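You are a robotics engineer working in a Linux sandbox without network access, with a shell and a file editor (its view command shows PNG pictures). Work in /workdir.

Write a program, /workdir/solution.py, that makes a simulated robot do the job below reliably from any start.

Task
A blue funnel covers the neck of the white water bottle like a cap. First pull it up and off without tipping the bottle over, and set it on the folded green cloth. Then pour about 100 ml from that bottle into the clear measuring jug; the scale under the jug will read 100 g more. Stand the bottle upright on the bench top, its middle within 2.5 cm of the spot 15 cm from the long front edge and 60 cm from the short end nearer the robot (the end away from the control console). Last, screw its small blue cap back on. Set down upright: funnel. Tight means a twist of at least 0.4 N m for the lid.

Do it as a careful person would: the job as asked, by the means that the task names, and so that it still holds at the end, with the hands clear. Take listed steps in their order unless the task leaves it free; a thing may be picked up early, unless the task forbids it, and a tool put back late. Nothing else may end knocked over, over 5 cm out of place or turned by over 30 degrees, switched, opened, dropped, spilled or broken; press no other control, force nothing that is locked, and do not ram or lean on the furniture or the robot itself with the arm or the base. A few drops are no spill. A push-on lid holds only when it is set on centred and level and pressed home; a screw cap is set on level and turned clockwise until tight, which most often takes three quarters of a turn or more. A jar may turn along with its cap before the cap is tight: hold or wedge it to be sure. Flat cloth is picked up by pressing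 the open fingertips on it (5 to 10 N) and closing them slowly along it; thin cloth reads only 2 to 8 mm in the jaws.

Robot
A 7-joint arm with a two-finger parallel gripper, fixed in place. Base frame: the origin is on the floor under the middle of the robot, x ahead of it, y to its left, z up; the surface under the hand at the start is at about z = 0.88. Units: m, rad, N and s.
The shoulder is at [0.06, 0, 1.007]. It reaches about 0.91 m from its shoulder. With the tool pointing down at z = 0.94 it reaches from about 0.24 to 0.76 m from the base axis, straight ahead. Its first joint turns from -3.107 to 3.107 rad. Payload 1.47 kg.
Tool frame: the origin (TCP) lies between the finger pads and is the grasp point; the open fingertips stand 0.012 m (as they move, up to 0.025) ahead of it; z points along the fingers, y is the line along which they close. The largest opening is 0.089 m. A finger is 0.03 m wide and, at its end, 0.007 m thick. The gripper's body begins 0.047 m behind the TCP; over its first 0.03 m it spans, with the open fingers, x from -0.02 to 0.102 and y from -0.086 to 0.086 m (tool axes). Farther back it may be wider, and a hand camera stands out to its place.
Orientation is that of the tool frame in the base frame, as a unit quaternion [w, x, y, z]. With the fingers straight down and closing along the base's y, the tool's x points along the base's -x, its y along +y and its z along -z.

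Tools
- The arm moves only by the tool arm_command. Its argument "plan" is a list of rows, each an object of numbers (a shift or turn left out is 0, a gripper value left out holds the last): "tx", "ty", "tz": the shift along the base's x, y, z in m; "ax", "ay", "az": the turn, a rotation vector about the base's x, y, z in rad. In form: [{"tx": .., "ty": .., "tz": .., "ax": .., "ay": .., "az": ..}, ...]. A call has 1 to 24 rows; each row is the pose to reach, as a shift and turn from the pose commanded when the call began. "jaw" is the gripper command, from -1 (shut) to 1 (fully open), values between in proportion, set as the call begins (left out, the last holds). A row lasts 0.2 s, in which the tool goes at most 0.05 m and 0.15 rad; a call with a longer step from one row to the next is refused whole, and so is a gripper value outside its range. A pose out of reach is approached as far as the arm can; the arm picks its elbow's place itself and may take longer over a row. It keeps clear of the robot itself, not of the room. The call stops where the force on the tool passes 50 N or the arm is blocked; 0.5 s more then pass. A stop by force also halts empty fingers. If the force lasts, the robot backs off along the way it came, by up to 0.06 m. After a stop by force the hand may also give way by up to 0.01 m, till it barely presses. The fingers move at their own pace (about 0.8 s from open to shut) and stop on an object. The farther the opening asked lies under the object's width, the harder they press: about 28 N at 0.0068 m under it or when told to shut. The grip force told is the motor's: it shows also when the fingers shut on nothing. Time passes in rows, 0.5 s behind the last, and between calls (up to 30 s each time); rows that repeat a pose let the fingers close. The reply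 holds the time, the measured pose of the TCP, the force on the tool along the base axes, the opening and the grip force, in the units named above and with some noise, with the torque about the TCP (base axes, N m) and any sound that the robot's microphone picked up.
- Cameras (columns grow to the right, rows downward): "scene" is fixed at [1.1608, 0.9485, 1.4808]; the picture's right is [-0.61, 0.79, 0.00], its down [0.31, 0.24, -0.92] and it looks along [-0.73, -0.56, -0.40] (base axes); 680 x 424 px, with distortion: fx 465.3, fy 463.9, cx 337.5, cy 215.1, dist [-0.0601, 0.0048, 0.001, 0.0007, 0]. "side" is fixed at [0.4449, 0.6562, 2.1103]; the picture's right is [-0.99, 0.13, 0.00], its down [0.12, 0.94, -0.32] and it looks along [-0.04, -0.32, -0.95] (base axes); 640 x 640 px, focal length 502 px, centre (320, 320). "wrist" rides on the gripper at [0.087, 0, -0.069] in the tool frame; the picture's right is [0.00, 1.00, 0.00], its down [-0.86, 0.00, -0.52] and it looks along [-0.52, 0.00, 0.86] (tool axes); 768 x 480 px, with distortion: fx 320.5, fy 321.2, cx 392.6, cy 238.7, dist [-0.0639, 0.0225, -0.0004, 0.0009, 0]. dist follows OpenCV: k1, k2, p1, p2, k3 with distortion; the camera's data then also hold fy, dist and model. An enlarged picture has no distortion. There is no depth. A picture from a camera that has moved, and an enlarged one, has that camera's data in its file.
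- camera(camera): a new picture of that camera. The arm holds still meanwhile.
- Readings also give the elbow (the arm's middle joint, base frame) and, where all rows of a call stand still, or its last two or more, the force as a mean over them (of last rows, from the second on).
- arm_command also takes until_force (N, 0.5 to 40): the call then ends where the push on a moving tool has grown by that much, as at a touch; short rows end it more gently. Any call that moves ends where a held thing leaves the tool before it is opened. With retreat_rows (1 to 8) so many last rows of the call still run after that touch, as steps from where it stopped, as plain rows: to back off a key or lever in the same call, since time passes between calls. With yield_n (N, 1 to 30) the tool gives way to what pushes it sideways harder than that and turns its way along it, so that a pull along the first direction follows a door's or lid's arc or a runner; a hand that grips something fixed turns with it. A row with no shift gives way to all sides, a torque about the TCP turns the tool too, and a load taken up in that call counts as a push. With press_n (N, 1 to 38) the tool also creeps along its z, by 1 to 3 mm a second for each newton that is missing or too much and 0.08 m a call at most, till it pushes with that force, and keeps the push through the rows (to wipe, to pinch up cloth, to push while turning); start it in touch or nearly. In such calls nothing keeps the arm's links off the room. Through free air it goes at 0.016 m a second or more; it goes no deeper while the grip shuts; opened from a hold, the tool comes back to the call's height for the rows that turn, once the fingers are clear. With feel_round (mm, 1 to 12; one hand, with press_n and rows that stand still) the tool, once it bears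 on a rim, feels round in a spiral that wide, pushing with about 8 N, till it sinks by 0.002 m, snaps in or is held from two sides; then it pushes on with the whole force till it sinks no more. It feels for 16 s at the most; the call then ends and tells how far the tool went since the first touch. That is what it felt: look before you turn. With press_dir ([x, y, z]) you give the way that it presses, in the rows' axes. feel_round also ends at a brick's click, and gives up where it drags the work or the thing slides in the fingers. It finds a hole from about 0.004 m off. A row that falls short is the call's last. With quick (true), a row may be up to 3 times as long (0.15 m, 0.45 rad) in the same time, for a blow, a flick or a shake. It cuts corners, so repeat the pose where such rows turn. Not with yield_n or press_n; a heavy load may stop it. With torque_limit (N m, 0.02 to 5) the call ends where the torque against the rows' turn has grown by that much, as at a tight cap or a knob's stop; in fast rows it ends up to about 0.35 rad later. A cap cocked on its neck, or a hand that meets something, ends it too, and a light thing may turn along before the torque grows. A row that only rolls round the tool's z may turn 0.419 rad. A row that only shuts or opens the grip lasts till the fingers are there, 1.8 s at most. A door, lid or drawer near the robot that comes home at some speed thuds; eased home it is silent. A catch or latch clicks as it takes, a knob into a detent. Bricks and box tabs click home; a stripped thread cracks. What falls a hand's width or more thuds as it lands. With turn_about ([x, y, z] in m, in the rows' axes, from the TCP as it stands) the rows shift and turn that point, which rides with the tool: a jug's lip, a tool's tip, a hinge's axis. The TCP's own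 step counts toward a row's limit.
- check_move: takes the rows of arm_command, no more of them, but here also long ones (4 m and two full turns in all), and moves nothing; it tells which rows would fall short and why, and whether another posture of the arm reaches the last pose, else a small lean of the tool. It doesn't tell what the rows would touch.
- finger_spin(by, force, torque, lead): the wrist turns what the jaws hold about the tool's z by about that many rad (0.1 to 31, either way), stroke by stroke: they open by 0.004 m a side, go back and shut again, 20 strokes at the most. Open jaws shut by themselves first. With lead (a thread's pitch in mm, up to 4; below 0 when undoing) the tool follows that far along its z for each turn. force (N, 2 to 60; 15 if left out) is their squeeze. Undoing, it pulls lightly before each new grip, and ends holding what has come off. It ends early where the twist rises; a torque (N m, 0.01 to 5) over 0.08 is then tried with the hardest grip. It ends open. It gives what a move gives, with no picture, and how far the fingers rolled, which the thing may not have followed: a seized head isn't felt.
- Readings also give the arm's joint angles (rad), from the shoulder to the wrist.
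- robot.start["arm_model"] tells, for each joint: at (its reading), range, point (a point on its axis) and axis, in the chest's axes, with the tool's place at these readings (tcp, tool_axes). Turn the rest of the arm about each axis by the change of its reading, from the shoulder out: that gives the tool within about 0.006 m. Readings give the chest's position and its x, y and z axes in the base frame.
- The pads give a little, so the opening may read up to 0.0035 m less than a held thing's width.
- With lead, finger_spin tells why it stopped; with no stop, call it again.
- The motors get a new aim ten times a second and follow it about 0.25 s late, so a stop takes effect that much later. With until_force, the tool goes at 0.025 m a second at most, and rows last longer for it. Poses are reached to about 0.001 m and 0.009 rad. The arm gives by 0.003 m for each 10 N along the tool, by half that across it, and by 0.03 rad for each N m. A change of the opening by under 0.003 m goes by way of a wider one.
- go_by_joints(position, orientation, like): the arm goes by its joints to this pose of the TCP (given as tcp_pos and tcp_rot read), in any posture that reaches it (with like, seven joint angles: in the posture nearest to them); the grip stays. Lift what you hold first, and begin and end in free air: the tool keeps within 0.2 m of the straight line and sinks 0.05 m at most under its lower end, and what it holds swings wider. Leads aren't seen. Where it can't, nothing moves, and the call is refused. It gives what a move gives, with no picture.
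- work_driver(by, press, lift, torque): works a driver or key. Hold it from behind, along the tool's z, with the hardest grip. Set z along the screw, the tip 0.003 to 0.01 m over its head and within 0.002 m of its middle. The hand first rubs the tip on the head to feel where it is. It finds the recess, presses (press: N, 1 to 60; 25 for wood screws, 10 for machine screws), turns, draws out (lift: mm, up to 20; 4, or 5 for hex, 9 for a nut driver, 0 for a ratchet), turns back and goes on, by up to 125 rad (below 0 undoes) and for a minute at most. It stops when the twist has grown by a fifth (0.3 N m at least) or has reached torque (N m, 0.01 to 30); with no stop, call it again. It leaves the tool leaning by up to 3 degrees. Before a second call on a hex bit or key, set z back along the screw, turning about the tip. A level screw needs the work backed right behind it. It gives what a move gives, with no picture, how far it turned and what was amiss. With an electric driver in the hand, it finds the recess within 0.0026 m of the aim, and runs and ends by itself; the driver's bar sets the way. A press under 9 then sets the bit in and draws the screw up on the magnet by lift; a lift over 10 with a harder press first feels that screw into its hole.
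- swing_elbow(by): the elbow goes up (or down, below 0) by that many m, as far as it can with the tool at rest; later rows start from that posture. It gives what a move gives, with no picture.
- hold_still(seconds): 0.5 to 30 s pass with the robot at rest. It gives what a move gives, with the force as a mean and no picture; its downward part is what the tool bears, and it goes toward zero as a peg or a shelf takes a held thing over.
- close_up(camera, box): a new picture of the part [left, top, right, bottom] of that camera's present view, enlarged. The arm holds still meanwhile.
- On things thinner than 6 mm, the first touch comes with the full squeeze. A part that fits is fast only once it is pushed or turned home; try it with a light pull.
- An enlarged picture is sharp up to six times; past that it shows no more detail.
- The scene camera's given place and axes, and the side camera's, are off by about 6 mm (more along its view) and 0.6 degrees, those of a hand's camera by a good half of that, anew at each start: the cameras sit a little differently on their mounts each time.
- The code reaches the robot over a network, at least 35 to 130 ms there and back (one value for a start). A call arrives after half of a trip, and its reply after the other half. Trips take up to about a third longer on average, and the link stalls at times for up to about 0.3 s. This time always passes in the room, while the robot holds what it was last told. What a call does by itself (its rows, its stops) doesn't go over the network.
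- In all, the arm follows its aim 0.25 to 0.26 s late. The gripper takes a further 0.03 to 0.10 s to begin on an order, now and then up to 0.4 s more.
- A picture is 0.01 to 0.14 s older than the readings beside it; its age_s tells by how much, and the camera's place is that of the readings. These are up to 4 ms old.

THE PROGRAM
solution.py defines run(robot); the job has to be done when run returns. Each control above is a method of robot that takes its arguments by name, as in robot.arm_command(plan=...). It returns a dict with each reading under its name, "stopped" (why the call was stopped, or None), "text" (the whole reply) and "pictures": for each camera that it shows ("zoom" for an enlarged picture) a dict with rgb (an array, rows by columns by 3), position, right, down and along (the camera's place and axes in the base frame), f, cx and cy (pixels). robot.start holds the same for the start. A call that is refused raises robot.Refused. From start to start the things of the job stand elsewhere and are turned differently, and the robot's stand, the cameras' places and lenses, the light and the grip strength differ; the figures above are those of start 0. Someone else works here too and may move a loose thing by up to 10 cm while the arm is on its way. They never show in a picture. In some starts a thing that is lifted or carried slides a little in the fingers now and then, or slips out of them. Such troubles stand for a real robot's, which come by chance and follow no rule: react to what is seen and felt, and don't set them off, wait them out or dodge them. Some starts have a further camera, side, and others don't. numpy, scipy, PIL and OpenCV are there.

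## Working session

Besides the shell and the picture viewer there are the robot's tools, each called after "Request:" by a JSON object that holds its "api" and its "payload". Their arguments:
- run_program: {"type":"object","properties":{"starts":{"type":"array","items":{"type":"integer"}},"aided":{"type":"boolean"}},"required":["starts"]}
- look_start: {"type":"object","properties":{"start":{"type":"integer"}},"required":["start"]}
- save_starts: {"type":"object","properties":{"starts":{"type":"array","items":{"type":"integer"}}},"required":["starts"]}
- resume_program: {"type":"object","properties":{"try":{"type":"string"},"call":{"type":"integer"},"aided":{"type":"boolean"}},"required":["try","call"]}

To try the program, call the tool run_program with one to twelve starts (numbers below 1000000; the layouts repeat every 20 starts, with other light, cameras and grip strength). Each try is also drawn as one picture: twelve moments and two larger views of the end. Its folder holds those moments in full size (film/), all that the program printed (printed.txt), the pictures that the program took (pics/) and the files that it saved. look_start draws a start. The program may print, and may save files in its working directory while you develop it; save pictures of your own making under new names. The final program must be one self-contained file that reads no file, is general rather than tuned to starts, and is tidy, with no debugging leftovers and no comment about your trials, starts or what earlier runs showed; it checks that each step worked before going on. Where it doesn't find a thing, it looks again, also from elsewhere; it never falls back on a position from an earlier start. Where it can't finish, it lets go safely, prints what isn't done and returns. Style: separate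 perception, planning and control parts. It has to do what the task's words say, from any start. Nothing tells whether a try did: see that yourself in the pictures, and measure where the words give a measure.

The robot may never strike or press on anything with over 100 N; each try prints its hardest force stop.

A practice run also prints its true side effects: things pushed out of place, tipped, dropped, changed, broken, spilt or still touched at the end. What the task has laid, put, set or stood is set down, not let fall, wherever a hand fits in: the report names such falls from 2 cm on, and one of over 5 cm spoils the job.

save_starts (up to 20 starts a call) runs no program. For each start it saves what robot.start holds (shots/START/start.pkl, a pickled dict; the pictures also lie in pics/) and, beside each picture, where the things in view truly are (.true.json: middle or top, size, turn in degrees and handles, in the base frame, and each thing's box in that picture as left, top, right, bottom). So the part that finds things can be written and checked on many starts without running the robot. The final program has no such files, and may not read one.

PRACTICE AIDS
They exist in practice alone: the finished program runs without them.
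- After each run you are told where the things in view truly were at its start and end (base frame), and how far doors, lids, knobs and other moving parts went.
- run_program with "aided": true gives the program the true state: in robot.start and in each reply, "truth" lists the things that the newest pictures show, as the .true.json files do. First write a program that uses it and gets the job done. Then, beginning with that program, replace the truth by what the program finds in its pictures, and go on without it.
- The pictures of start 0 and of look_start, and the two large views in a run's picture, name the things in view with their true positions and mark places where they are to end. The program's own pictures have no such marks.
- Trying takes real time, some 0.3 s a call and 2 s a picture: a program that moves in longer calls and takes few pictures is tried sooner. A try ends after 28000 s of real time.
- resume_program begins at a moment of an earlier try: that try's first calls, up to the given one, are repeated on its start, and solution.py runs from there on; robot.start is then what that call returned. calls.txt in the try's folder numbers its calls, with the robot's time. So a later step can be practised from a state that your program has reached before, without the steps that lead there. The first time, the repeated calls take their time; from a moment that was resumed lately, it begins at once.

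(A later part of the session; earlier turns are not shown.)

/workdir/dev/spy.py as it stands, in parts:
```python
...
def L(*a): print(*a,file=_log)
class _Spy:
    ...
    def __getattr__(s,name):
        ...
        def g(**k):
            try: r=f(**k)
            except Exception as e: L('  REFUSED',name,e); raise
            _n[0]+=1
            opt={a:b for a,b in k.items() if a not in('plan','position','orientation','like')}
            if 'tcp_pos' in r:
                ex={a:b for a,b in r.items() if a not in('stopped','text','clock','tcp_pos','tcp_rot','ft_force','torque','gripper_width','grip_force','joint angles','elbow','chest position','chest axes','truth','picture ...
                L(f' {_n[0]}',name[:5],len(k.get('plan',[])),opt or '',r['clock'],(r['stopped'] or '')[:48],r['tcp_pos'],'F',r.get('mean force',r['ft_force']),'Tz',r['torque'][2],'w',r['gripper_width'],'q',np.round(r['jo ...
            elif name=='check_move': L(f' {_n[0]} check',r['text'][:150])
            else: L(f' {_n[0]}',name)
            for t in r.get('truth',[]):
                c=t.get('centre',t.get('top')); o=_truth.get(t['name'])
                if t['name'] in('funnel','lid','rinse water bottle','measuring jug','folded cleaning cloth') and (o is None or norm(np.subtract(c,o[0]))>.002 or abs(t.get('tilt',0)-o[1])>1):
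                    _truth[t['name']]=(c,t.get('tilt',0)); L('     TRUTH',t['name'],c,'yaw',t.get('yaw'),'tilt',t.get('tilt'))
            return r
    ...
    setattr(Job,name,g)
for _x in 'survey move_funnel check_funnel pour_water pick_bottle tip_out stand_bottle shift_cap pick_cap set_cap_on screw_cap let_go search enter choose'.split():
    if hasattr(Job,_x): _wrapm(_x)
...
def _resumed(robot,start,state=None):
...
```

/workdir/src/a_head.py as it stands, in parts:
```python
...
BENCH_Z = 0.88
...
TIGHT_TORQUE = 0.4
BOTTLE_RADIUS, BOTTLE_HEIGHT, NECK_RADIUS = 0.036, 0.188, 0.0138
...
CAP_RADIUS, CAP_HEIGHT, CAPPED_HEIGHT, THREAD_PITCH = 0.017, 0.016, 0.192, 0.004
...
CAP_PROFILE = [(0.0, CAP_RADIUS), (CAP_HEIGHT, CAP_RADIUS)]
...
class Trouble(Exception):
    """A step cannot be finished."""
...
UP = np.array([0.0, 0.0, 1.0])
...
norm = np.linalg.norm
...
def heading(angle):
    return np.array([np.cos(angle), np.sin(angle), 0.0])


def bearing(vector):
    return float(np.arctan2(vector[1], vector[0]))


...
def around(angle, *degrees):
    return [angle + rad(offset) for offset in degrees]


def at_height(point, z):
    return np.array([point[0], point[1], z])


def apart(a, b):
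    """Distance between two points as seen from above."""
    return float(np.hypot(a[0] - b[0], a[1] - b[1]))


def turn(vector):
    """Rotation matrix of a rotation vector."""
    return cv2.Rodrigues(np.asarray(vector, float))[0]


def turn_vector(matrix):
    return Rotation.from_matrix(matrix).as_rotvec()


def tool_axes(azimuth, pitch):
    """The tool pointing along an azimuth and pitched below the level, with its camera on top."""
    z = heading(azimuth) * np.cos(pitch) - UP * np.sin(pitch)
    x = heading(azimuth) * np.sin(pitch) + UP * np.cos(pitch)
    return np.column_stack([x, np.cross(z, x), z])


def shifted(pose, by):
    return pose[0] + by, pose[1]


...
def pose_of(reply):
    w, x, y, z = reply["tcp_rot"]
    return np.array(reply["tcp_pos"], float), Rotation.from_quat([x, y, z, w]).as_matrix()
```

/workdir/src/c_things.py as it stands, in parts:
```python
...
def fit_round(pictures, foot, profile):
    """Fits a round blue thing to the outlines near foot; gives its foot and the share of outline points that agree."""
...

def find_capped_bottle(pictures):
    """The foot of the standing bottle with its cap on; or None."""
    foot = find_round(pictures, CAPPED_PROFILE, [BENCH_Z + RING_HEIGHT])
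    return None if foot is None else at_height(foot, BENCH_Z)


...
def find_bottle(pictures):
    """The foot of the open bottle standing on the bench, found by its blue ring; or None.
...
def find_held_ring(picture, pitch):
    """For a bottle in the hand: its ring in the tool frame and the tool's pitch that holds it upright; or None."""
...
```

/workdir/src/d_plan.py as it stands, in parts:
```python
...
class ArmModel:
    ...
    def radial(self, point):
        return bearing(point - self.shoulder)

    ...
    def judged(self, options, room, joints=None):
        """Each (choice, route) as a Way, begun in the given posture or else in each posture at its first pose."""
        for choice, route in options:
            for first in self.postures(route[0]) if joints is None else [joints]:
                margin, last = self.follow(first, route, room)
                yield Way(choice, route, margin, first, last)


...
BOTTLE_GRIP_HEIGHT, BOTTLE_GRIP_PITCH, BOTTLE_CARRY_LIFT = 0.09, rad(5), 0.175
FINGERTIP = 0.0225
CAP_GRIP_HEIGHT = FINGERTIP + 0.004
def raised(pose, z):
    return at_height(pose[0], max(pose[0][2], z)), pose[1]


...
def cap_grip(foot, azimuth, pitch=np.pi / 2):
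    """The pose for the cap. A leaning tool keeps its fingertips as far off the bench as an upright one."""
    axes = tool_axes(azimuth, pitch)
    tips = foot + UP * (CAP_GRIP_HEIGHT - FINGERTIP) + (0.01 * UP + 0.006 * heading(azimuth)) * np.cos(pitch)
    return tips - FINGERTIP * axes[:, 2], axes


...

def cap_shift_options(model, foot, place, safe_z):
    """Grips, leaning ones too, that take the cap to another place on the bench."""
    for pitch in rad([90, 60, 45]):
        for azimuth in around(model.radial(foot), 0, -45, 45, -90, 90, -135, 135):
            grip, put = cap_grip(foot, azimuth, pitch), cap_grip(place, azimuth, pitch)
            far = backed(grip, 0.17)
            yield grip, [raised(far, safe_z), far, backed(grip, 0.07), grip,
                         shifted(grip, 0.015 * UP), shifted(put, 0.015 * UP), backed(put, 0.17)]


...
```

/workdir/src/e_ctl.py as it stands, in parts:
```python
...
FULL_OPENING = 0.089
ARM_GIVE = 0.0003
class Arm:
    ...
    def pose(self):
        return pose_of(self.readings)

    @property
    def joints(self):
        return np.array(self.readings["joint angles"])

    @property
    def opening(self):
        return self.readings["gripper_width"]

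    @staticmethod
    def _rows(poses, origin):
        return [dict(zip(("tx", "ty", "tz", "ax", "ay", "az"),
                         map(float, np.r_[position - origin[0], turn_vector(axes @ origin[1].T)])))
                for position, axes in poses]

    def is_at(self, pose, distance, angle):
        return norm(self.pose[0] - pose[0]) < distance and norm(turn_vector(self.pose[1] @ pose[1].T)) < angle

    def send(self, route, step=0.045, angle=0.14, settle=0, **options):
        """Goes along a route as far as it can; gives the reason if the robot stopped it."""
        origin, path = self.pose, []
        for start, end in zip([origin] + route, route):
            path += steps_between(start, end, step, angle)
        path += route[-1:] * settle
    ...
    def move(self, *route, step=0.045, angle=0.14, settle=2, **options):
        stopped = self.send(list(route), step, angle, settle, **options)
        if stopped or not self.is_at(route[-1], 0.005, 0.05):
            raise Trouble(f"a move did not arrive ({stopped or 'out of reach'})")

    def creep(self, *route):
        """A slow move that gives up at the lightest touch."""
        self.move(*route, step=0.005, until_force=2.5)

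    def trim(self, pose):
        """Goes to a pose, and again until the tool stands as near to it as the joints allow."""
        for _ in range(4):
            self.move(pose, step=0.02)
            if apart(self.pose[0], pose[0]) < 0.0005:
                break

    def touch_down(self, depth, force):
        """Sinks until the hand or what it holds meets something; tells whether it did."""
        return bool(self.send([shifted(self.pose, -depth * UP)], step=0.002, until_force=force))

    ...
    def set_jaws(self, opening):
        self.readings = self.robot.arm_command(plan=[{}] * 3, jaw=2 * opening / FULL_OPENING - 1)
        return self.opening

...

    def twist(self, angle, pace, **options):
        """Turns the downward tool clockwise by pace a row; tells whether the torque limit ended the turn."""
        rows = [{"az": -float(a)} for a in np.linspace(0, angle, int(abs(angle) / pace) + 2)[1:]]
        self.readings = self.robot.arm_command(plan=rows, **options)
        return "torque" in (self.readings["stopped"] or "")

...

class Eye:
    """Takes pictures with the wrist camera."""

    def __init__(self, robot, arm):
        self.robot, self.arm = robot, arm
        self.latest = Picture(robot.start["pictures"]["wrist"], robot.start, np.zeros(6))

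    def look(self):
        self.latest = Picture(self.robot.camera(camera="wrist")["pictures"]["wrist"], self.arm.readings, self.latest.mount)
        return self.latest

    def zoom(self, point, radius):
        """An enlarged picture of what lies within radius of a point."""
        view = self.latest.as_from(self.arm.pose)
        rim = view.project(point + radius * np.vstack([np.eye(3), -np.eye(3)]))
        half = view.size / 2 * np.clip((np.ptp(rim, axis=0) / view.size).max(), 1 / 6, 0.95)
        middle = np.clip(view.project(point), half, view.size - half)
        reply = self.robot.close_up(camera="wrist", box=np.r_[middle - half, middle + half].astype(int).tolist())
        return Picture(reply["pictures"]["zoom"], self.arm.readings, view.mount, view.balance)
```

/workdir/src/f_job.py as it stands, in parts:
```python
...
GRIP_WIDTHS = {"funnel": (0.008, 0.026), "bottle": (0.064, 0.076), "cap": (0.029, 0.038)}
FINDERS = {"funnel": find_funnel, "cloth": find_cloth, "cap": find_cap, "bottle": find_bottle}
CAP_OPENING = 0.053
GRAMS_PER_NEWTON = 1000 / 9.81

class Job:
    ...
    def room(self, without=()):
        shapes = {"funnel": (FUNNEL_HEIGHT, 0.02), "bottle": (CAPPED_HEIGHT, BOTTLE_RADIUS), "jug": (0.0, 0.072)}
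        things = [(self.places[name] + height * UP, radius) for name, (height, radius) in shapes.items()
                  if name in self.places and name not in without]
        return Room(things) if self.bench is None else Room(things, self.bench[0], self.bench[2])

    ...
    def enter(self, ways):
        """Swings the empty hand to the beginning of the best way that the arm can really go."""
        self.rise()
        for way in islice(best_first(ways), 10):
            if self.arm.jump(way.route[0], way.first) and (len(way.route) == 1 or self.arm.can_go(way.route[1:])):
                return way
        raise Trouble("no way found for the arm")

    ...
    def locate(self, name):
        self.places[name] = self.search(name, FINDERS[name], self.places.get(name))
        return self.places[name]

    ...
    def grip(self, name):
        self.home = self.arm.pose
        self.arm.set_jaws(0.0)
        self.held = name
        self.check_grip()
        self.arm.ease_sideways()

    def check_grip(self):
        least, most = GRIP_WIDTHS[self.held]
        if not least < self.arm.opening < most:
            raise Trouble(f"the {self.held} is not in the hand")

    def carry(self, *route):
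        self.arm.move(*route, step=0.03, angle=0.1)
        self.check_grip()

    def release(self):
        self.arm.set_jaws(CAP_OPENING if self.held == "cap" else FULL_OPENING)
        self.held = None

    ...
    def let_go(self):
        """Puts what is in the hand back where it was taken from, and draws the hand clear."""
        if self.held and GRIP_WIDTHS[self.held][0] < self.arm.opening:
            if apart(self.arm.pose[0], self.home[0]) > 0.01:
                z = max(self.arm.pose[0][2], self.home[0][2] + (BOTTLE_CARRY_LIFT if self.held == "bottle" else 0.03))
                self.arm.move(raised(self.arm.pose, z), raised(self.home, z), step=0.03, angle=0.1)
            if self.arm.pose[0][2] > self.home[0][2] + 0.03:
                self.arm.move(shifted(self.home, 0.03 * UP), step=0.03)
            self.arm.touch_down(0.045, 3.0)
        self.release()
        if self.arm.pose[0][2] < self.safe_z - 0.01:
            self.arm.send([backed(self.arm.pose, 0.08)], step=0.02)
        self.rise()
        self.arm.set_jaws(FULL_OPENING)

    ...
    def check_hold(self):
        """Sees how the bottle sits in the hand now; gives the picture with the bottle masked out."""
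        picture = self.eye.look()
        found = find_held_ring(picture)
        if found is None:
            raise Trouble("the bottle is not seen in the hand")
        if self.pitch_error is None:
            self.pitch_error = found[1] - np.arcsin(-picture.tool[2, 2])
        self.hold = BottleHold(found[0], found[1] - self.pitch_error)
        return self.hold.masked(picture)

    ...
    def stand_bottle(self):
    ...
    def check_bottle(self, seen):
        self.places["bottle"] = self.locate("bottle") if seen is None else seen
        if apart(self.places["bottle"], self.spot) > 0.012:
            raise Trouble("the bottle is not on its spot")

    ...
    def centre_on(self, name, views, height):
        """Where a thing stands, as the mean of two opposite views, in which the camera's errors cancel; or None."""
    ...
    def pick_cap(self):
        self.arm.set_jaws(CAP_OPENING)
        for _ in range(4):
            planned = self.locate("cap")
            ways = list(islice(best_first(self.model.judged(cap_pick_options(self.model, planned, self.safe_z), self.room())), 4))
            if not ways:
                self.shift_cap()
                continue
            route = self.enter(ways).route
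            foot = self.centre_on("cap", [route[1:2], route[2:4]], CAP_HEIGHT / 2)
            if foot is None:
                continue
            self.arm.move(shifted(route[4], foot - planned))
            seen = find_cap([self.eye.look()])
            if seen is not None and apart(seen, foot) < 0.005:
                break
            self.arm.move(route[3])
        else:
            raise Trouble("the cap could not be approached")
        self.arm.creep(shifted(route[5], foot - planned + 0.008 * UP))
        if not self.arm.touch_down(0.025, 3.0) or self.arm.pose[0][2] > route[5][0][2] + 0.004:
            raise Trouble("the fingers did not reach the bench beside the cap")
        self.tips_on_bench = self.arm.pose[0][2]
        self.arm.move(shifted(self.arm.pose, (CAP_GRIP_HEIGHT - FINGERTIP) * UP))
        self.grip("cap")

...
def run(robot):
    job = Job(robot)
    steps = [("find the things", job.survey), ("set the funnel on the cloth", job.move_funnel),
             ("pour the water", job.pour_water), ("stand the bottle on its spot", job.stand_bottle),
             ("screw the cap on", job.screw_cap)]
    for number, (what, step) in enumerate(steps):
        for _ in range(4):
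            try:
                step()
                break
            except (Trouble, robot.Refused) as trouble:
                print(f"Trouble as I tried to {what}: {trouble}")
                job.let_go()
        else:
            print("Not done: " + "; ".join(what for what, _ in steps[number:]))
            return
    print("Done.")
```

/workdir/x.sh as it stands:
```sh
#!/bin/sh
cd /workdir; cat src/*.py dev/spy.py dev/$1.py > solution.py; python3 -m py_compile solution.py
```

```bash
cd /workdir; grep -n -E 'arm_c|^T ' runs/021_start3/log.txt | sed -n '1,42p' | cut -c1-170; ls runs/021_start3/pics | tr '\n' ' ' | cut -c1-400
```

```text
8: 3 arm_c 11  291.6  [0.4173, 0.2632, 1.103] F [-0.7, 1.0, 0.4] Tz -0.04 w 0.0524 q [ 0.8 -0.1 -0.1  1.8 -0.   1.5 -1.5] 
9: 4 arm_c 3 {'jaw': -0.5730337078651686} 293.2  [0.4174, 0.2633, 1.103] F [0.04, 0.05, -0.08] Tz 0.04 w 0.0182 q [ 0.8 -0.1 -0.1  1.8 -0.   1.5 -1.5] 
10: 5 arm_c 3  294.3  [0.4176, 0.2629, 1.1006] F [-0.08, -0.16, -0.16] Tz 0.02 w 0.0182 q [ 0.8 -0.1 -0.1  1.8 -0.   1.5 -1.5] 
11: 6 arm_c 8 {'until_force': 5} 296.0 stopped in row 6: the force on the tool changed  [0.4178, 0.2631, 1.0969] F [-0.6, 0.5, 1.3] Tz 0.01 w 0.0182 q [ 0.8 -0.1 -0.1  1.
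12:T touch stopped in row 6: the forc [0.4178, 0.2631, 1.0969] [-0.6, 0.5, 1.3] [0.02, -0.05, 0.01] 0.0182 [0.417, 0.265] -11.0 1.064 rel 95.0 q7 -1.487
13: 7 arm_c 4  297.4  [0.4181, 0.2633, 1.0967] F [-1.43, -0.84, 8.91] Tz 0.0 w 0.0182 q [ 0.8 -0.1 -0.1  1.8 -0.   1.5 -1.5] 
14: 8 arm_c 4  298.8  [0.4177, 0.2632, 1.0965] F [-0.57, -2.02, 16.48] Tz 0.04 w 0.0188 q [ 0.8 -0.1 -0.1  1.8 -0.   1.4 -1.5] 
15: 9 arm_c 4  300.1  [0.4174, 0.2625, 1.0964] F [-2.63, -0.99, 24.99] Tz -0.01 w 0.0192 q [ 0.8 -0.1 -0.1  1.8 -0.   1.4 -1.5] 
16: 10 arm_c 4  301.4  [0.4172, 0.2626, 1.0962] F [-3.27, -2.68, 31.54] Tz -0.01 w 0.0203 q [ 0.8 -0.1 -0.1  1.8 -0.   1.4 -1.5] 
17: 11 arm_c 4  302.8  [0.4169, 0.2622, 1.096] F [-4.22, -2.19, 39.8] Tz 0.05 w 0.0211 q [ 0.8 -0.1 -0.1  1.8 -0.   1.4 -1.5] 
18: 12 arm_c 4  304.1  [0.4165, 0.2624, 1.0957] F [-3.97, -3.58, 42.85] Tz 0.03 w 0.021 q [ 0.8 -0.1 -0.1  1.8 -0.   1.4 -1.5] 
19: 13 arm_c 4  305.4  [0.416, 0.2619, 1.0955] F [-1.7, -1.24, 45.21] Tz 0.0 w 0.0221 q [ 0.8 -0.2 -0.1  1.8 -0.   1.4 -1.5] 
20: 14 arm_c 4  306.8  [0.4158, 0.2618, 1.0957] F [-0.99, -0.32, 44.69] Tz -0.03 w 0.0222 q [ 0.8 -0.2 -0.1  1.9 -0.   1.4 -1.5] 
21: 15 arm_c 4  308.1  [0.4155, 0.2617, 1.0957] F [1.83, 0.45, 44.95] Tz -0.01 w 0.0217 q [ 0.8 -0.2 -0.1  1.9 -0.   1.4 -1.5] 
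22: 16 arm_c 4  309.5  [0.4155, 0.2616, 1.0957] F [1.56, 1.19, 44.25] Tz -0.01 w 0.0217 q [ 0.8 -0.2 -0.1  1.9 -0.   1.4 -1.5] 
23: 17 arm_c 4  310.8  [0.4156, 0.2617, 1.0957] F [-0.25, 0.21, 45.94] Tz -0.02 w 0.0217 q [ 0.8 -0.2 -0.1  1.9 -0.   1.4 -1.5] 
24: 18 arm_c 4  312.1  [0.4156, 0.2617, 1.0957] F [-0.84, -0.14, 47.56] Tz 0.03 w 0.0217 q [ 0.8 -0.2 -0.1  1.9 -0.   1.4 -1.5] 
26:T load  [0.4156, 0.2617, 1.0957] [-0.84, -0.14, 47.56] [-0.05, 0.06, 0.03] 0.0217 [0.417, 0.265] -11.0 1.064 rel 95.0 q7 -1.485
27: 19 arm_c 11 {'torque_limit': 0.4} 314.5 stopped in row 5: the torque grew by the amount  [0.4172, 0.2622, 1.0977] F [1.3, -0.1, 4.8] Tz -0.01 w 0.0259 q [ 0.8 -0.2 -0
30:T turn 0.40 stopped in row 5: the torq [0.4172, 0.2622, 1.0977] [1.3, -0.1, 4.8] [-0.04, 0.04, -0.01] 0.0259 [0.415, 0.264] -12.0 1.064 rel 90.0 q7 -1.36
31: 20 arm_c 4  315.9  [0.4172, 0.2623, 1.0968] F [-2.26, -1.18, 12.99] Tz -0.02 w 0.0195 q [ 0.8 -0.2 -0.1  1.9 -0.   1.4 -1.4] 
33: 21 arm_c 4  318.0  [0.4176, 0.2624, 1.0955] F [-3.48, -1.79, 20.93] Tz -0.01 w 0.0209 q [ 0.8 -0.2 -0.1  1.9 -0.   1.4 -1.4] 
36: 22 arm_c 4  319.3  [0.4165, 0.262, 1.0953] F [-3.51, -2.3, 27.01] Tz 0.0 w 0.0209 q [ 0.8 -0.2 -0.1  1.9 -0.   1.4 -1.4] 
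37: 23 arm_c 4  320.6  [0.4155, 0.2614, 1.0949] F [-4.16, -3.14, 34.21] Tz -0.02 w 0.0219 q [ 0.8 -0.2 -0.1  1.9 -0.   1.4 -1.4] 
39: 24 arm_c 4  322.0  [0.4143, 0.2603, 1.0943] F [-5.68, -2.74, 39.39] Tz -0.03 w 0.0223 q [ 0.8 -0.2 -0.1  1.9 -0.   1.3 -1.4] 
41: 25 arm_c 4  323.3  [0.4126, 0.2604, 1.094] F [-5.51, -3.81, 41.09] Tz -0.02 w 0.0228 q [ 0.8 -0.2 -0.1  1.9 -0.   1.3 -1.4] 
43: 26 arm_c 4  324.7  [0.4115, 0.2598, 1.0937] F [-3.6, -2.81, 42.92] Tz 0.03 w 0.0228 q [ 0.8 -0.2 -0.1  1.9 -0.   1.3 -1.3] 
44: 27 arm_c 4  326.0  [0.4113, 0.2594, 1.0936] F [-1.51, -0.41, 43.26] Tz 0.06 w 0.0228 q [ 0.8 -0.2 -0.1  1.9 -0.   1.3 -1.4] 
45: 28 arm_c 4  327.3  [0.4113, 0.2594, 1.0936] F [-1.51, -0.13, 43.96] Tz 0.04 w 0.023 q [ 0.8 -0.2 -0.1  1.9 -0.   1.3 -1.4] 
46: 29 arm_c 4  328.7  [0.4109, 0.2598, 1.0937] F [-0.04, -1.01, 45.47] Tz 0.06 w 0.0218 q [ 0.8 -0.2 -0.1  1.9 -0.   1.3 -1.3] 
47: 30 arm_c 4  330.0  [0.4112, 0.26, 1.0936] F [-0.98, -1.69, 47.13] Tz 0.02 w 0.0218 q [ 0.8 -0.2 -0.1  1.9 -0.   1.3 -1.3] 
49:T load  [0.4112, 0.26, 1.0936] [-0.98, -1.69, 47.13] [-0.13, -0.25, 0.02] 0.0218 [0.418, 0.266] -12.0 1.064 rel 89.0 q7 -1.346
50: 31 arm_c 11 {'torque_limit': 0.43} 334.1  [0.4126, 0.2591, 1.0938] F [4.2, 0.0, 46.7] Tz 0.29 w 0.0226 q [ 0.7 -0.2 -0.1  1.9 -0.   1.3 -0.9] 
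54:T turn 0.43  [0.4126, 0.2591, 1.0938] [4.2, 0.0, 46.7] [-0.42, -0.35, 0.29] 0.0226 [0.42, 0.262] -27.0 1.064 rel 87.0 q7 -0.946
55: 32 arm_c 4  335.5  [0.4128, 0.259, 1.0938] F [1.97, -0.47, 46.27] Tz 0.17 w 0.0226 q [ 0.7 -0.2 -0.1  1.9 -0.   1.3 -0.9] 
56: 33 arm_c 4  336.8  [0.4133, 0.2592, 1.0936] F [0.12, -1.2, 46.63] Tz 0.11 w 0.0226 q [ 0.7 -0.2 -0.1  1.9 -0.   1.3 -0.9] 
57: 34 arm_c 4  338.3  [0.4133, 0.2589, 1.0935] F [0.13, 0.16, 48.13] Tz 0.1 w 0.0227 q [ 0.7 -0.2 -0.1  1.9 -0.   1.3 -0.9] 
59:T load  [0.4133, 0.2589, 1.0935] [0.13, 0.16, 48.13] [-0.39, -0.23, 0.1] 0.0227 [0.42, 0.262] -28.0 1.064 rel 88.0 q7 -0.944
60: 35 arm_c 11 {'torque_limit': 0.45} 341.9  [0.4151, 0.2563, 1.0935] F [5.1, -2.3, 47.1] Tz 0.22 w 0.0229 q [ 0.7 -0.2 -0.   1.9 -0.1  1.4 -0.6] 
64:T turn 0.45  [0.4151, 0.2563, 1.0935] [5.1, -2.3, 47.1] [-0.55, -0.1, 0.22] 0.0229 [0.419, 0.258] -39.0 1.064 rel 88.0 q7 -0.552
65: 36 arm_c 4  343.3  [0.4165, 0.2563, 1.093] F [4.91, -1.93, 48.88] Tz 0.09 w 0.0234 q [ 0.7 -0.2 -0.   1.9 -0.1  1.4 -0.5] 
66: 37 arm_c 4  344.6  [0.4174, 0.2564, 1.093] F [3.89, -0.75, 49.01] Tz 0.13 w 0.0234 q [ 0.7 -0.2 -0.   1.9 -0.1  1.4 -0.6] 
237_wrist.json 237_wrist.png 242_zoom.json 242_zoom.png 256_zoom.json 256_zoom.png 258_zoom.json 258_zoom.png 271_zoom.json 271_zoom.png 273_zoom.json 273_zoom.png 278_zoom.json 278_zoom.png 280_zoom.json 280_zoom.png 286_zoom.json 286_zoom.png 288_zoom.json 288_zoom.png 294_zoom.json 294_zoom.png 296_zoom.json 296_zoom.png 305_zoom.json 305_zoom.png 308_zoom.json 308_zoom.png 318_zoom.json 318_zo
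```

```bash
cd /workdir; python3 - <<'E'
s=open('src/e_ctl.py').read()
a=s.index('    def twist(self'); b=s.index('class Eye')
s=s[:a]+'''    def twist(self, angle, pace, axis=-UP, **options):
        """Turns the downward tool clockwise by pace a row; tells whether the torque limit ended the turn."""
        turns = np.linspace(0, angle, int(abs(angle) / pace) + 2)[1:]
        self.readings = self.robot.arm_command(plan=[self._row(np.r_[0, 0, 0, axis * a]) for a in turns], **options)
        return "torque" in (self.readings["stopped"] or "")

    def wind_back(self, wrist):
        """Turns the free, downward tool till the last joint reads this angle."""
        self.twist(wrist - self.joints[6], 0.35)

    def bear_down(self, force):
        """Presses straight down on what the upright tool touches; gives the commanded tool axis, or None.

        The arm bends under the load, so the commanded pose has to lead the tool, both in place and in lean.
        """
        axis, lead, wanted = self.pose[1][:, 2], np.zeros(6), np.r_[-0.007 * UP, 0, 0, 0]
        for _ in range(12):
            rows = [self._row((wanted - lead) * share) for share in (0.5, 1, 1, 1, 1, 1)]
            self.readings, lead = self.robot.arm_command(plan=rows), wanted
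            push = np.array(self.readings.get("mean force", self.readings["ft_force"]))
            if self.readings["stopped"] or push[2] < 3.0:
                return None
            lean = np.cross(self.pose[1][:, 2], -UP)
            if abs(push[2] - force) < 1.0 and norm(push[:2]) < 1.5 and norm(lean) < 0.012:
                return turn(lead[3:]) @ axis
            wanted = (lead + np.r_[ARM_GIVE * push[:2], 0, lean]) * min(force, push[2] + 12, (push[2] + 2 * force) / 3) / push[2]
        return turn(lead[3:]) @ axis

    def unload(self):
        """Takes the weight off what the tool presses on."""
        while (push := self.readings["ft_force"][2]) > 4.0:
            self.readings = self.robot.arm_command(plan=[{"tz": min(2 * ARM_GIVE * push, 0.02)}] * 2)


'''+s[b:]
s=s.replace('''    @staticmethod
    def _rows(poses, origin):
        return [dict(zip(("tx", "ty", "tz", "ax", "ay", "az"),
                         map(float, np.r_[position - origin[0], turn_vector(axes @ origin[1].T)])))
                for position, axes in poses]
''','''    @staticmethod
    def _row(change):
        return dict(zip(("tx", "ty", "tz", "ax", "ay", "az"), map(float, change)))

    def _rows(self, poses, origin):
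        return [self._row(np.r_[position - origin[0], turn_vector(axes @ origin[1].T)]) for position, axes in poses]
''')
open('src/e_ctl.py','w').write(s)
s=open('dev/spy.py').read()
s=s.replace("'Tz',r['torque'][2],","'T',r['torque'],'lean',np.round(np.degrees(pose_of(r)[1][:2,2]),1) if pose_of(r)[1][2,2]<-.98 else '',")
open('dev/spy.py','w').write(s)
E
cat > dev/x5.py <<'E'
def run(robot):
    t0=_t.time()
    r=_Spy(robot); job=_resumed(r,3); arm=job.arm
    def T(tag):
        t={t['name']:t for t in robot.close_up(camera='scene',box=[100,100,500,400])['truth']}
        b=t['rinse water bottle']; l=t['lid']; q=arm.readings
        L('T',tag,(q['stopped'] or '')[:26],q['tcp_pos'],q.get('mean force',q['ft_force']),q['torque'],q['gripper_width'],b['centre'][:2],b['yaw'],l['centre'][2],'rel',(l['yaw']-b['yaw']+180)%360-180,'q7',arm.joints[6])
        return np.array(l['centre'])+[-.0012,.0013,0]
    for w,F,lim,pace in ((0,47,.42,.04),(0,47,.46,.04),(.012,47,.46,.04),(.018,47,.46,.04),(.012,47,.5,.04)):
        arm.wind_back(-1.5); arm.set_jaws(w); p=T('up %.3f'%w); R=tool_axes(bearing(arm.pose[1][:,0]),np.pi/2); arm.trim((at_height(p,1.102),R))
        arm.touch_down(.015,3)
        ax=arm.bear_down(F); T('load')
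        if ax is not None: arm.twist(.5,pace,ax,torque_limit=lim); T('turn %.2f'%lim)
        arm.unload(); arm.move((at_height(arm.pose[0],1.106),tool_axes(bearing(arm.pose[1][:,0]),np.pi/2)))
    T('end')
    L('real',_t.time()-t0)
E
./x.sh x5
```

```text
(no output)
```

Request:
{"api": "resume_program", "payload": {"try": "020_start3", "call": 203, "aided": true}}

```text
start 3: the program ran to its end; ended at 404 s after 92 calls; force stops 0; side effects: none; picture: runs/022_start3/film.png
truly, at the start (base frame, m): funnel middle [0.529, 0.175, 1.069], turned -15.0 degrees; folded cleaning cloth middle [0.184, 0.665, 0.89], turned 161.0 degrees; rinse water bottle middle [0.52, 0.178, 0.974], turned -15.0 degrees; measuring jug middle [0.674, 0.017, 0.97], turned -45.0 degrees; bench top top [0.212, 0.566, 0.88], turned -45.0 degrees; lid middle [0.29, 0.318, 0.888], turned -45.0 degrees
truly, at the end (base frame, m): funnel middle [0.193, 0.666, 0.963], turned 41.0 degrees; folded cleaning cloth middle [0.184, 0.665, 0.89], turned 161.0 degrees; rinse water bottle middle [0.414, 0.264, 0.974], turned -52.0 degrees; measuring jug middle [0.674, 0.017, 0.97], turned -45.0 degrees; bench top top [0.212, 0.566, 0.88], turned -45.0 degrees; lid middle [0.414, 0.264, 1.064], turned 35.0 degrees; valve body middle [0.576, 0.421, 0.895], turned -28.0 degrees; valve body middle [0.534, 0.463, 0.894], turned -45.0 degrees; sample tray middle [0.587, 0.474, 0.902], turned -45.0 degrees; connector housing middle [0.457, 0.531, 0.891], turned -42.0 degrees; scrap tray middle [0.679, 0.34, 0.902], turned -45.0 degrees; connector housing middle [0.416, 0.572, 0.891], turned -54.0 degrees; valve body middle [0.636, 0.481, 0.895], turned 6.0 degrees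; connector housing middle [0.492, 0.566, 0.891], turned -60.0 degrees; valve body middle [0.594, 0.523, 0.895], turned -11.0 degrees; housing tray middle [0.474, 0.587, 0.902], turned -45.0 degrees
```

```bash
cd /workdir; R=$(ls -d runs/* | tail -1); grep -E '^(T |real)' $R/log.txt | cut -c1-200; grep -E 'arm_c' $R/log.txt | sed -n '4,20p' | sed 's/ q \[.*//' | cut -c1-200;  cat $R/printed.txt | tail -5
```

```text
T up 0.000  [0.4176, 0.2631, 1.1028] [0.11, -0.21, 0.24] [-0.02, 0.03, 0.01] 0.0001 [0.417, 0.265] -11.0 1.064 rel 95.0 q7 -1.478
T load  [0.4165, 0.267, 1.0954] [-1.12, -0.51, 46.84] [-0.08, 0.0, -0.01] 0.0001 [0.417, 0.265] -11.0 1.064 rel 95.0 q7 -1.478
T turn 0.42  [0.4169, 0.267, 1.0954] [2.0, -1.1, 45.0] [-0.14, -0.09, 0.25] 0.0001 [0.417, 0.265] -13.0 1.064 rel 89.0 q7 -0.991
T up 0.000  [0.4126, 0.2644, 1.1056] [0.03, -0.07, -0.14] [0.01, -0.01, 0.02] 0.0001 [0.417, 0.264] -13.0 1.064 rel 89.0 q7 -1.501
T load  [0.4151, 0.2657, 1.0952] [-1.22, -0.38, 46.74] [-0.09, -0.06, -0.02] 0.0001 [0.417, 0.264] -13.0 1.064 rel 89.0 q7 -1.504
T turn 0.46  [0.4145, 0.2657, 1.0952] [1.2, 1.0, 46.8] [0.0, -0.01, 0.35] 0.0001 [0.417, 0.264] -14.0 1.064 rel 88.0 q7 -1.023
T up 0.012  [0.4108, 0.2627, 1.1031] [0.18, -0.24, -0.09] [0.0, 0.04, 0.01] 0.012 [0.417, 0.264] -15.0 1.064 rel 89.0 q7 -1.499
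T load  [0.417, 0.2655, 1.0962] [-0.35, -0.24, 46.63] [-0.02, 0.02, -0.02] 0.0132 [0.417, 0.264] -15.0 1.064 rel 89.0 q7 -1.503
T turn 0.46 stopped in row 3: the torq [0.4178, 0.2668, 1.0967] [-0.7, 0.3, 2.0] [0.01, 0.01, 0.02] 0.0119 [0.417, 0.264] -17.0 1.064 rel 87.0 q7 -1.435
T up 0.018  [0.4181, 0.2667, 1.105] [-0.03, 0.02, 0.01] [-0.01, -0.01, 0.01] 0.0183 [0.417, 0.264] -17.0 1.064 rel 87.0 q7 -1.501
T load  [0.4159, 0.2656, 1.0958] [-0.04, -0.36, 46.88] [-0.09, -0.03, 0.01] 0.0198 [0.417, 0.264] -17.0 1.064 rel 87.0 q7 -1.501
T turn 0.46 stopped in row 6: the torq [0.4165, 0.267, 1.0969] [0.6, 0.2, 2.1] [0.02, 0.01, 0.04] 0.0183 [0.416, 0.264] -25.0 1.064 rel 87.0 q7 -1.34
T up 0.012  [0.4165, 0.2653, 1.1049] [0.18, -0.06, 0.36] [-0.01, 0.01, -0.01] 0.012 [0.416, 0.264] -25.0 1.064 rel 87.0 q7 -1.501
T load  [0.4152, 0.267, 1.0959] [-0.14, 0.42, 46.5] [-0.04, 0.01, 0.01] 0.013 [0.416, 0.264] -25.0 1.064 rel 87.0 q7 -1.497
T turn 0.50  [0.4146, 0.267, 1.0961] [-0.5, 0.1, 48.6] [-0.01, 0.16, 0.39] 0.013 [0.414, 0.264] -51.0 1.064 rel 86.0 q7 -1.014
T end  [0.4125, 0.2652, 1.1062] [0.07, -0.04, -0.21] [-0.03, 0.0, -0.05] 0.012 [0.414, 0.264] -52.0 1.064 rel 87.0 q7 -0.998
real 212.33320450782776
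 6 arm_c 8 {'until_force': 3} 296.4 stopped in row 6: the force on the tool changed  [0.4162, 0.2671, 1.0962] F [0.3, -1.1, 0.6] T [-0.02, 0.03, -0.02] lean [0.1 0.1] w 0.0001
 7 arm_c 6  298.1  [0.4163, 0.2672, 1.096] F [-1.13, -0.67, 9.02] T [-0.03, 0.02, 0.01] lean [0.3 0.3] w 0.0001
 8 arm_c 6  299.9  [0.4159, 0.2671, 1.0957] F [1.59, 0.61, 21.01] T [0.0, -0.06, 0.02] lean [ 0.3 -0. ] w 0.0001
 9 arm_c 6  301.6  [0.4164, 0.2669, 1.0955] F [-1.67, -0.22, 34.15] T [-0.03, 0.02, -0.06] lean [0. 0.] w 0.0001
 10 arm_c 6  303.3  [0.4169, 0.2673, 1.0955] F [-3.71, -1.83, 44.73] T [-0.08, 0.02, 0.01] lean [-0.1 -0.1] w 0.0001
 11 arm_c 6  305.1  [0.4167, 0.2671, 1.0954] F [-3.02, -1.54, 45.98] T [-0.08, 0.06, -0.01] lean [0. 0.] w 0.0001
 12 arm_c 6  306.8  [0.4165, 0.267, 1.0954] F [-1.12, -0.51, 46.84] T [-0.08, 0.0, -0.01] lean [0.2 0.1] w 0.0001
 13 arm_c 13 {'torque_limit': 0.42} 311.2  [0.4169, 0.267, 1.0954] F [2.0, -1.1, 45.0] T [-0.14, -0.09, 0.25] lean [0.2 0.2] w 0.0001
 14 arm_c 2  312.2  [0.4148, 0.2657, 1.0961] F [3.0, 3.0, 18.5] T [0.17, -0.03, -0.02] lean [-1.2 -0.3] w 0.0001
 15 arm_c 2  313.1  [0.4124, 0.2643, 1.0971] F [0.9, 0.3, 4.6] T [0.08, -0.04, -0.01] lean [-2.  -1.1] w 0.0001
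 16 arm_c 2  314.1  [0.4117, 0.2638, 1.0974] F [0.0, 0.4, 0.7] T [0.03, -0.06, 0.0] lean [-2.2 -1.4] w 0.0001
 17 arm_c 3  315.2  [0.4116, 0.2638, 1.1058] F [-0.22, 0.06, 0.34] T [-0.02, 0.01, 0.02] lean [ 0.  -0.2] w 0.0001
 18 arm_c 2  316.1  [0.4128, 0.2643, 1.1053] F [0.7, -0.1, 0.1] T [-0.02, 0.01, 0.0] lean [ 0.  -0.2] w 0.0001
 19 arm_c 3 {'jaw': -1.0} 317.3  [0.4126, 0.2644, 1.1056] F [0.03, -0.07, -0.14] T [0.01, -0.01, 0.02] lean [ 0.1 -0.1] w 0.0001
 20 arm_c 3  318.5  [0.417, 0.2654, 1.1014] F [0.07, -0.04, -0.13] T [-0.03, 0.01, 0.05] lean [ 0.1 -0.1] w 0.0001
 21 arm_c 3  319.6  [0.416, 0.2648, 1.1016] F [-0.11, -0.02, 0.08] T [-0.01, -0.01, 0.03] lean [ 0.1 -0.1] w 0.0001
 22 arm_c 3  320.7  [0.4149, 0.2649, 1.1024] F [-0.02, 0.26, -0.14] T [-0.01, 0.0, -0.01] lean [-0.1  0.5] w 0.0001
```

```bash
cd /workdir
python3 - <<'E'
s=open('src/e_ctl.py').read()
a=s.index('    def bear_down(self'); b=s.index('class Eye')
s=s[:a]+'''    def twist_gripped(self, angle, force, torque):
        """Turns what the jaws hold while pressing on it; tells whether it met the torque."""
        self.readings = self.robot.arm_command(plan=[{}] * 5, press_n=force)
        met = self.twist(angle, 0.25, press_n=force, torque_limit=torque)
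        while (push := self.readings["ft_force"][2]) > 4.0:
            self.readings = self.robot.arm_command(plan=[{"tz": min(2 * ARM_GIVE * push, 0.02)}] * 2)
        return met

    def twist_pressed(self, angle, force, torque):
        """Turns what the upright fingertips touch by pressing hard on it; tells whether it met the torque.

        The arm bends under the load, so the commanded pose has to lead the tool, both in place and in lean.
        """
        axis, lead, wanted = self.pose[1][:, 2], np.zeros(6), np.r_[-0.007 * UP, 0, 0, 0]
        for _ in range(10):
            push = self._change(wanted - lead)
            lead, lean = wanted, np.cross(self.pose[1][:, 2], -UP)
            if self.readings["stopped"]:
                return False
            if push[2] < 3.0 or (abs(push[2] - force) < 1.0 and norm(push[:2]) < 1.5 and norm(lean) < 0.012):
                break
            next_force = min(force, push[2] + 12, (push[2] + 2 * force) / 3)
            wanted = (lead + np.r_[ARM_GIVE * push[:2], 0, lean]) * min(next_force / push[2], 2.5)
        met = self.twist(angle, 0.04, turn(lead[3:]) @ axis, torque_limit=torque)
        if not self.readings["stopped"]:
            self._change(-lead)
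        return met

    def _change(self, by):
        """Shifts and turns the commanded pose; gives the force on the tool after it."""
        self.readings = self.robot.arm_command(plan=[self._row(by * share) for share in (0.33, 0.67, 1, 1, 1, 1)])
        return np.array(self.readings.get("mean force", self.readings["ft_force"]))


'''+s[b:]
open('src/e_ctl.py','w').write(s)

s=open('src/c_things.py').read()
s=s.replace('''def find_capped_bottle(pictures):''','''def find_held_cap(picture, hang):
    """The foot of the cap that hangs this far under the downward tool; or None."""
    foot, agreement = fit_round([picture], picture.tcp - hang * UP, CAP_PROFILE)
    return foot if agreement > 0.6 else None


def find_capped_bottle(pictures):''')
open('src/c_things.py','w').write(s)

s=open('src/d_plan.py').read()
s=s.replace('''def cap_shift_options(''','''def over_neck_options(model, foot, safe_z):
    """The way down to two opposite views of the bottle's top, which leaves the wrist wound back for screwing."""
    views = [cap_grip(foot + (BOTTLE_HEIGHT + 0.03) * UP, azimuth) for azimuth in around(model.radial(foot), -30, 60, 150)]
    yield views[-1], [raised(views[0], safe_z)] + views


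def cap_shift_options(''')
open('src/d_plan.py','w').write(s)

s=open('src/f_job.py').read()
s=s.replace('''FINDERS = {"funnel": find_funnel, "cloth": find_cloth, "cap": find_cap, "bottle": find_bottle}
CAP_OPENING = 0.053
''','''FINDERS = {"funnel": find_funnel, "cloth": find_cloth, "cap": find_cap, "bottle": find_bottle,
           "capped bottle": find_capped_bottle}
CAP_OPENING, PRESS_OPENING = 0.053, 0.014
SPOT_TOLERANCE = 0.012
''')
s=s.replace('''found = find_held_ring(picture)
''','''found = find_held_ring(picture, BOTTLE_GRIP_PITCH)
''')
s=s.replace('''self.spot) > 0.012:
            raise Trouble("the bottle is not on its spot")''','''self.spot) > SPOT_TOLERANCE:
            raise Trouble("the bottle is not on its spot")''')
s=s.replace('''z = max(self.arm.pose[0][2], self.home[0][2] +''','''z = max(self.arm.pose[0][2] + 0.02, self.home[0][2] +''')
a=s.index("        self.tips_on_bench ="); b=s.index("def run(robot)")
s=s[:a]+'''        self.arm.trim((at_height(foot, self.arm.pose[0][2] + CAP_GRIP_HEIGHT - FINGERTIP), route[5][1]))
        self.grip("cap")

    def aim_cap(self, hang, axes):
        """From above the neck: the place of the tool that puts the held cap right over it."""
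        self.carry(raised(self.arm.pose, BENCH_Z + BOTTLE_HEIGHT + hang + 0.025))
        self.carry((at_height(self.places["bottle"], self.arm.pose[0][2]), axes))
        picture = self.eye.zoom(self.places["bottle"] + BOTTLE_HEIGHT * UP, 0.045)
        foot, cap = find_bottle([picture]), find_held_cap(picture, hang)
        if foot is None or cap is None:
            raise Trouble("cap and neck are not seen together")
        self.places["bottle"] = foot
        return at_height(foot + picture.tcp - cap, BENCH_Z + BOTTLE_HEIGHT)

    def set_cap_on(self):
        """Lowers the cap at one place after another round the neck's middle until it sinks over the rim."""
        if apart(self.locate("bottle"), self.spot) > SPOT_TOLERANCE + 0.003:
            self.stand_bottle()
        self.pick_cap()
        hang = self.home[0][2] - BENCH_Z
        axes = tool_axes(self.model.radial(self.places["bottle"]), np.pi / 2)
        for attempt in range(18):
            if attempt % 3 == 0:
                rim = self.aim_cap(hang, axes)
            self.arm.trim((rim + 0.0001 * attempt * heading(2.4 * attempt) + (hang + 0.003) * UP, axes))
            if not self.arm.touch_down(0.02, 3.0):
                raise Trouble("the cap did not meet the neck")
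            self.check_grip()
            height = self.arm.pose[0][2] - rim[2]
            if height < hang - 0.005:
                self.release()
                self.places["capped bottle"] = self.places["bottle"]
                return self.arm.move(shifted(self.arm.pose, 0.04 * UP), step=0.015)
            hang = height
            self.arm.move(shifted(self.arm.pose, 0.003 * UP), settle=0)
        raise Trouble("the cap does not go over the neck")

    def over_cap(self):
        """Brings the open, upright hand over the middle of the cap on the bottle; gives the cap's top."""
        self.arm.set_jaws(CAP_OPENING)
        for _ in range(4):
            route = self.enter(self.model.judged(over_neck_options(self.model, self.places["capped bottle"], self.safe_z),
                                                 self.room())).route
            foot = self.centre_on("capped bottle", [route[1:2], route[2:]], CAPPED_HEIGHT - CAP_HEIGHT / 2)
            if foot is not None:
                self.places["bottle"] = foot
                return foot + CAPPED_HEIGHT * UP
            self.places["bottle"] = self.locate("capped bottle")
        raise Trouble("the cap on the bottle could not be approached")

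    def hover(self, top, height):
        """Stands the upright tool with its fingertips at a height over the cap's top."""
        self.arm.trim((top + (FINGERTIP + height) * UP, tool_axes(bearing(self.arm.pose[1][:, 0]), np.pi / 2)))

    def turn_cap(self, top, way):
        """One stroke with the cap between the pads, clockwise for way 1; tells whether the cap went hard."""
        self.arm.wind_back(-2.6 * way)
        self.hover(top, 0.006)
        self.arm.creep(shifted(self.arm.pose, -0.015 * UP))
        self.grip("cap")
        hard = self.arm.twist_gripped(5.2 * way, 20.0, 0.14 if way > 0 else 0.3)
        top = at_height(self.arm.pose[0], top[2])
        if hard and apart(top, self.spot) > SPOT_TOLERANCE + 0.003:
            lifted = shifted(self.arm.pose, 0.03 * UP)
            self.carry(lifted, (at_height(self.spot, lifted[0][2]), lifted[1]))
            self.arm.touch_down(0.05, 5.0)
            self.places["capped bottle"] = self.spot
        self.release()
        self.arm.move(shifted(self.arm.pose, 0.025 * UP), step=0.015)
        return hard

    def run_cap_down(self):
        """Turns the cap until it seats."""
        top = self.over_cap()
        if not any(self.turn_cap(top, 1) for _ in range(3)):
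            raise Trouble("the cap turns without seating")

    def tighten_cap(self):
        """Twists the cap with the fingertips pressed on its top, so that the bottle's foot grips the bench."""
        for margin in (0.05, 0.05, 0.035, 0.02, 0.01):
            top = self.over_cap()
            self.arm.set_jaws(PRESS_OPENING)
            self.hover(top, 0.007)
            if not self.arm.touch_down(0.012, 3.0):
                raise Trouble("the cap's top is not felt")
            if self.arm.pose[0][2] - FINGERTIP - top[2] > 0.005:
                self.hover(top, 0.012)
                self.arm.set_jaws(CAP_OPENING)
                self.turn_cap(top, -1)
                raise Trouble("the cap sits too high on its thread")
            tight = self.arm.twist_pressed(0.6, 47.0, TIGHT_TORQUE + margin)
            self.hover(at_height(self.arm.pose[0], top[2]), 0.02)
            if tight:
                return
        raise Trouble("the bottle turns before the cap is tight")

    def screw_cap(self):
        self.run_cap_down()
        self.tighten_cap()
        self.arm.set_jaws(FULL_OPENING)
        if apart(self.locate("capped bottle"), self.spot) > SPOT_TOLERANCE + 0.006:
            raise Trouble("the capped bottle is not on its spot")


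'''+s[b:]
s=s.replace('''             ("screw the cap on", job.screw_cap)]''','''             ("set the cap on", job.set_cap_on), ("screw the cap tight", job.screw_cap)]''')
open('src/f_job.py','w').write(s)
s=open('dev/spy.py').read()
s=s.replace("set_cap_on screw_cap let_go","set_cap_on screw_cap run_cap_down tighten_cap let_go")
open('dev/spy.py','w').write(s)
E
cat > dev/x6.py <<'E'
def run(robot):
    t0=_t.time()
    r=_Spy(robot); job=_resumed(r,3); arm=job.arm
    job.places={'bottle':np.array([.4155,.2635,.88]),'capped bottle':np.array([.4155,.2635,.88]),'jug':np.array([.674,.017,1.043]),'funnel':np.array([.193,.666,.9])}
    job.spot=np.array([.415,.262,.88]); job.held='cap'; job.release(); arm.move(shifted(arm.pose,.04*UP),step=.015)
    try: job.screw_cap()
    except Trouble as e: L('TROUBLE',e)
    L('real',_t.time()-t0)
E
./x.sh x6
```

```text
(no output)
```

Request:
{"api": "resume_program", "payload": {"try": "019_start3", "call": 193, "aided": true}}

```text
start 3: the program crashed; ended at 279 s after 4 calls; force stops 0; side effects: none; picture: runs/023_start3/film.png
truly, at the start (base frame, m): funnel middle [0.529, 0.175, 1.069], turned -15.0 degrees; folded cleaning cloth middle [0.184, 0.665, 0.89], turned 161.0 degrees; rinse water bottle middle [0.52, 0.178, 0.974], turned -15.0 degrees; measuring jug middle [0.674, 0.017, 0.97], turned -45.0 degrees; bench top top [0.212, 0.566, 0.88], turned -45.0 degrees; lid middle [0.29, 0.318, 0.888], turned -45.0 degrees
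truly, at the end (base frame, m): funnel middle [0.193, 0.666, 0.963], turned 41.0 degrees; folded cleaning cloth middle [0.184, 0.665, 0.89], turned 161.0 degrees; rinse water bottle middle [0.417, 0.262, 0.974], turned 15.0 degrees; measuring jug middle [0.674, 0.017, 0.97], turned -45.0 degrees; bench top top [0.212, 0.566, 0.88], turned -45.0 degrees; lid middle [0.417, 0.262, 1.066], turned -2.0 degrees; valve body middle [0.576, 0.421, 0.895], turned -28.0 degrees; valve body middle [0.534, 0.463, 0.894], turned -45.0 degrees; sample tray middle [0.587, 0.474, 0.902], turned -45.0 degrees; scrap tray middle [0.679, 0.34, 0.902], turned -45.0 degrees; connector housing middle [0.457, 0.531, 0.891], turned -42.0 degrees; valve body middle [0.636, 0.481, 0.895], turned 6.0 degrees; connector housing middle [0.416, 0.572, 0.891], turned -54.0 degrees; valve body middle [0.594, 0.523, 0.895], turned -11.0 degrees; connector housing middle [0.492, 0.566, 0.891], turned -60.0 degrees; housing tray middle [0.474, 0.587, 0.902], turned -45.0 degrees
Traceback (most recent call last):
  File "solution.py", line 1734, in run
    try: job.screw_cap()
         ~~~~~~~~~~~~~^^
  File "solution.py", line 1696, in g
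    if name not in('search','enter','choose'): _save(s,name)
                                               ~~~~~^^^^^^^^
  File "solution.py", line 1711, in _save
    _pk.dump(({k:v for k,v in vars(s).items() if k not in('robot','arm','eye')},s.eye.latest.mount,s.eye.latest.balance),open(f'state_{_n[0]}.pkl','wb'))
    ~~~~~~~~^^^^^^^^^^^^^^^^^^^^^^^^^^^^^^^^^^^^^^^^^^^^^^^^^^^^^^^^^^^^^^^^^^^^^^^^^^^^^^^^^^^^^^^^^^^^^^^^^^^^^^^^^^^^^^^^^^^^^^^^^^^^^^^^^^^^^^^^^^^^^
_pickle.PicklingError: Can't pickle <class '<run_path>.ArmModel'>: import of module '<run_path>' failed
```

```bash
cd /workdir; R=$(ls -d runs/* | tail -1); grep -v -E '^ [0-9]+ (close_up|camera|check|hold_)' $R/log.txt | sed 's/ q \[.*//; s/ T \[.*\] lean/ lean/' | cut -c1-170;  cat $R/printed.txt | tail -5
```

```text
     TRUTH funnel [0.193, 0.666, 0.963] yaw 41.0 tilt 0
     TRUTH folded cleaning cloth [0.184, 0.665, 0.89] yaw 161.0 tilt 0
     TRUTH rinse water bottle [0.417, 0.261, 0.974] yaw 15.0 tilt 0
     TRUTH measuring jug [0.674, 0.017, 0.97] yaw -45.0 tilt 0
     TRUTH lid [0.417, 0.261, 1.067] yaw -2.0 tilt 1
 3 arm_c 3 {'jaw': 0.1910112359550562} 277.9  [0.4153, 0.262, 1.0851] F [-0.07, 0.06, -0.1] lean [0.1 0.5] w 0.0523
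 4 arm_c 5  279.4  [0.4146, 0.2624, 1.1258] F [-0.14, -0.15, 0.4] lean [0.1 0.5] w 0.0523
== screw_cap
                                               ~~~~~^^^^^^^^
  File "solution.py", line 1711, in _save
    _pk.dump(({k:v for k,v in vars(s).items() if k not in('robot','arm','eye')},s.eye.latest.mount,s.eye.latest.balance),open(f'state_{_n[0]}.pkl','wb'))
    ~~~~~~~~^^^^^^^^^^^^^^^^^^^^^^^^^^^^^^^^^^^^^^^^^^^^^^^^^^^^^^^^^^^^^^^^^^^^^^^^^^^^^^^^^^^^^^^^^^^^^^^^^^^^^^^^^^^^^^^^^^^^^^^^^^^^^^^^^^^^^^^^^^^^^
_pickle.PicklingError: Can't pickle <class '<run_path>.ArmModel'>: import of module '<run_path>' failed
```

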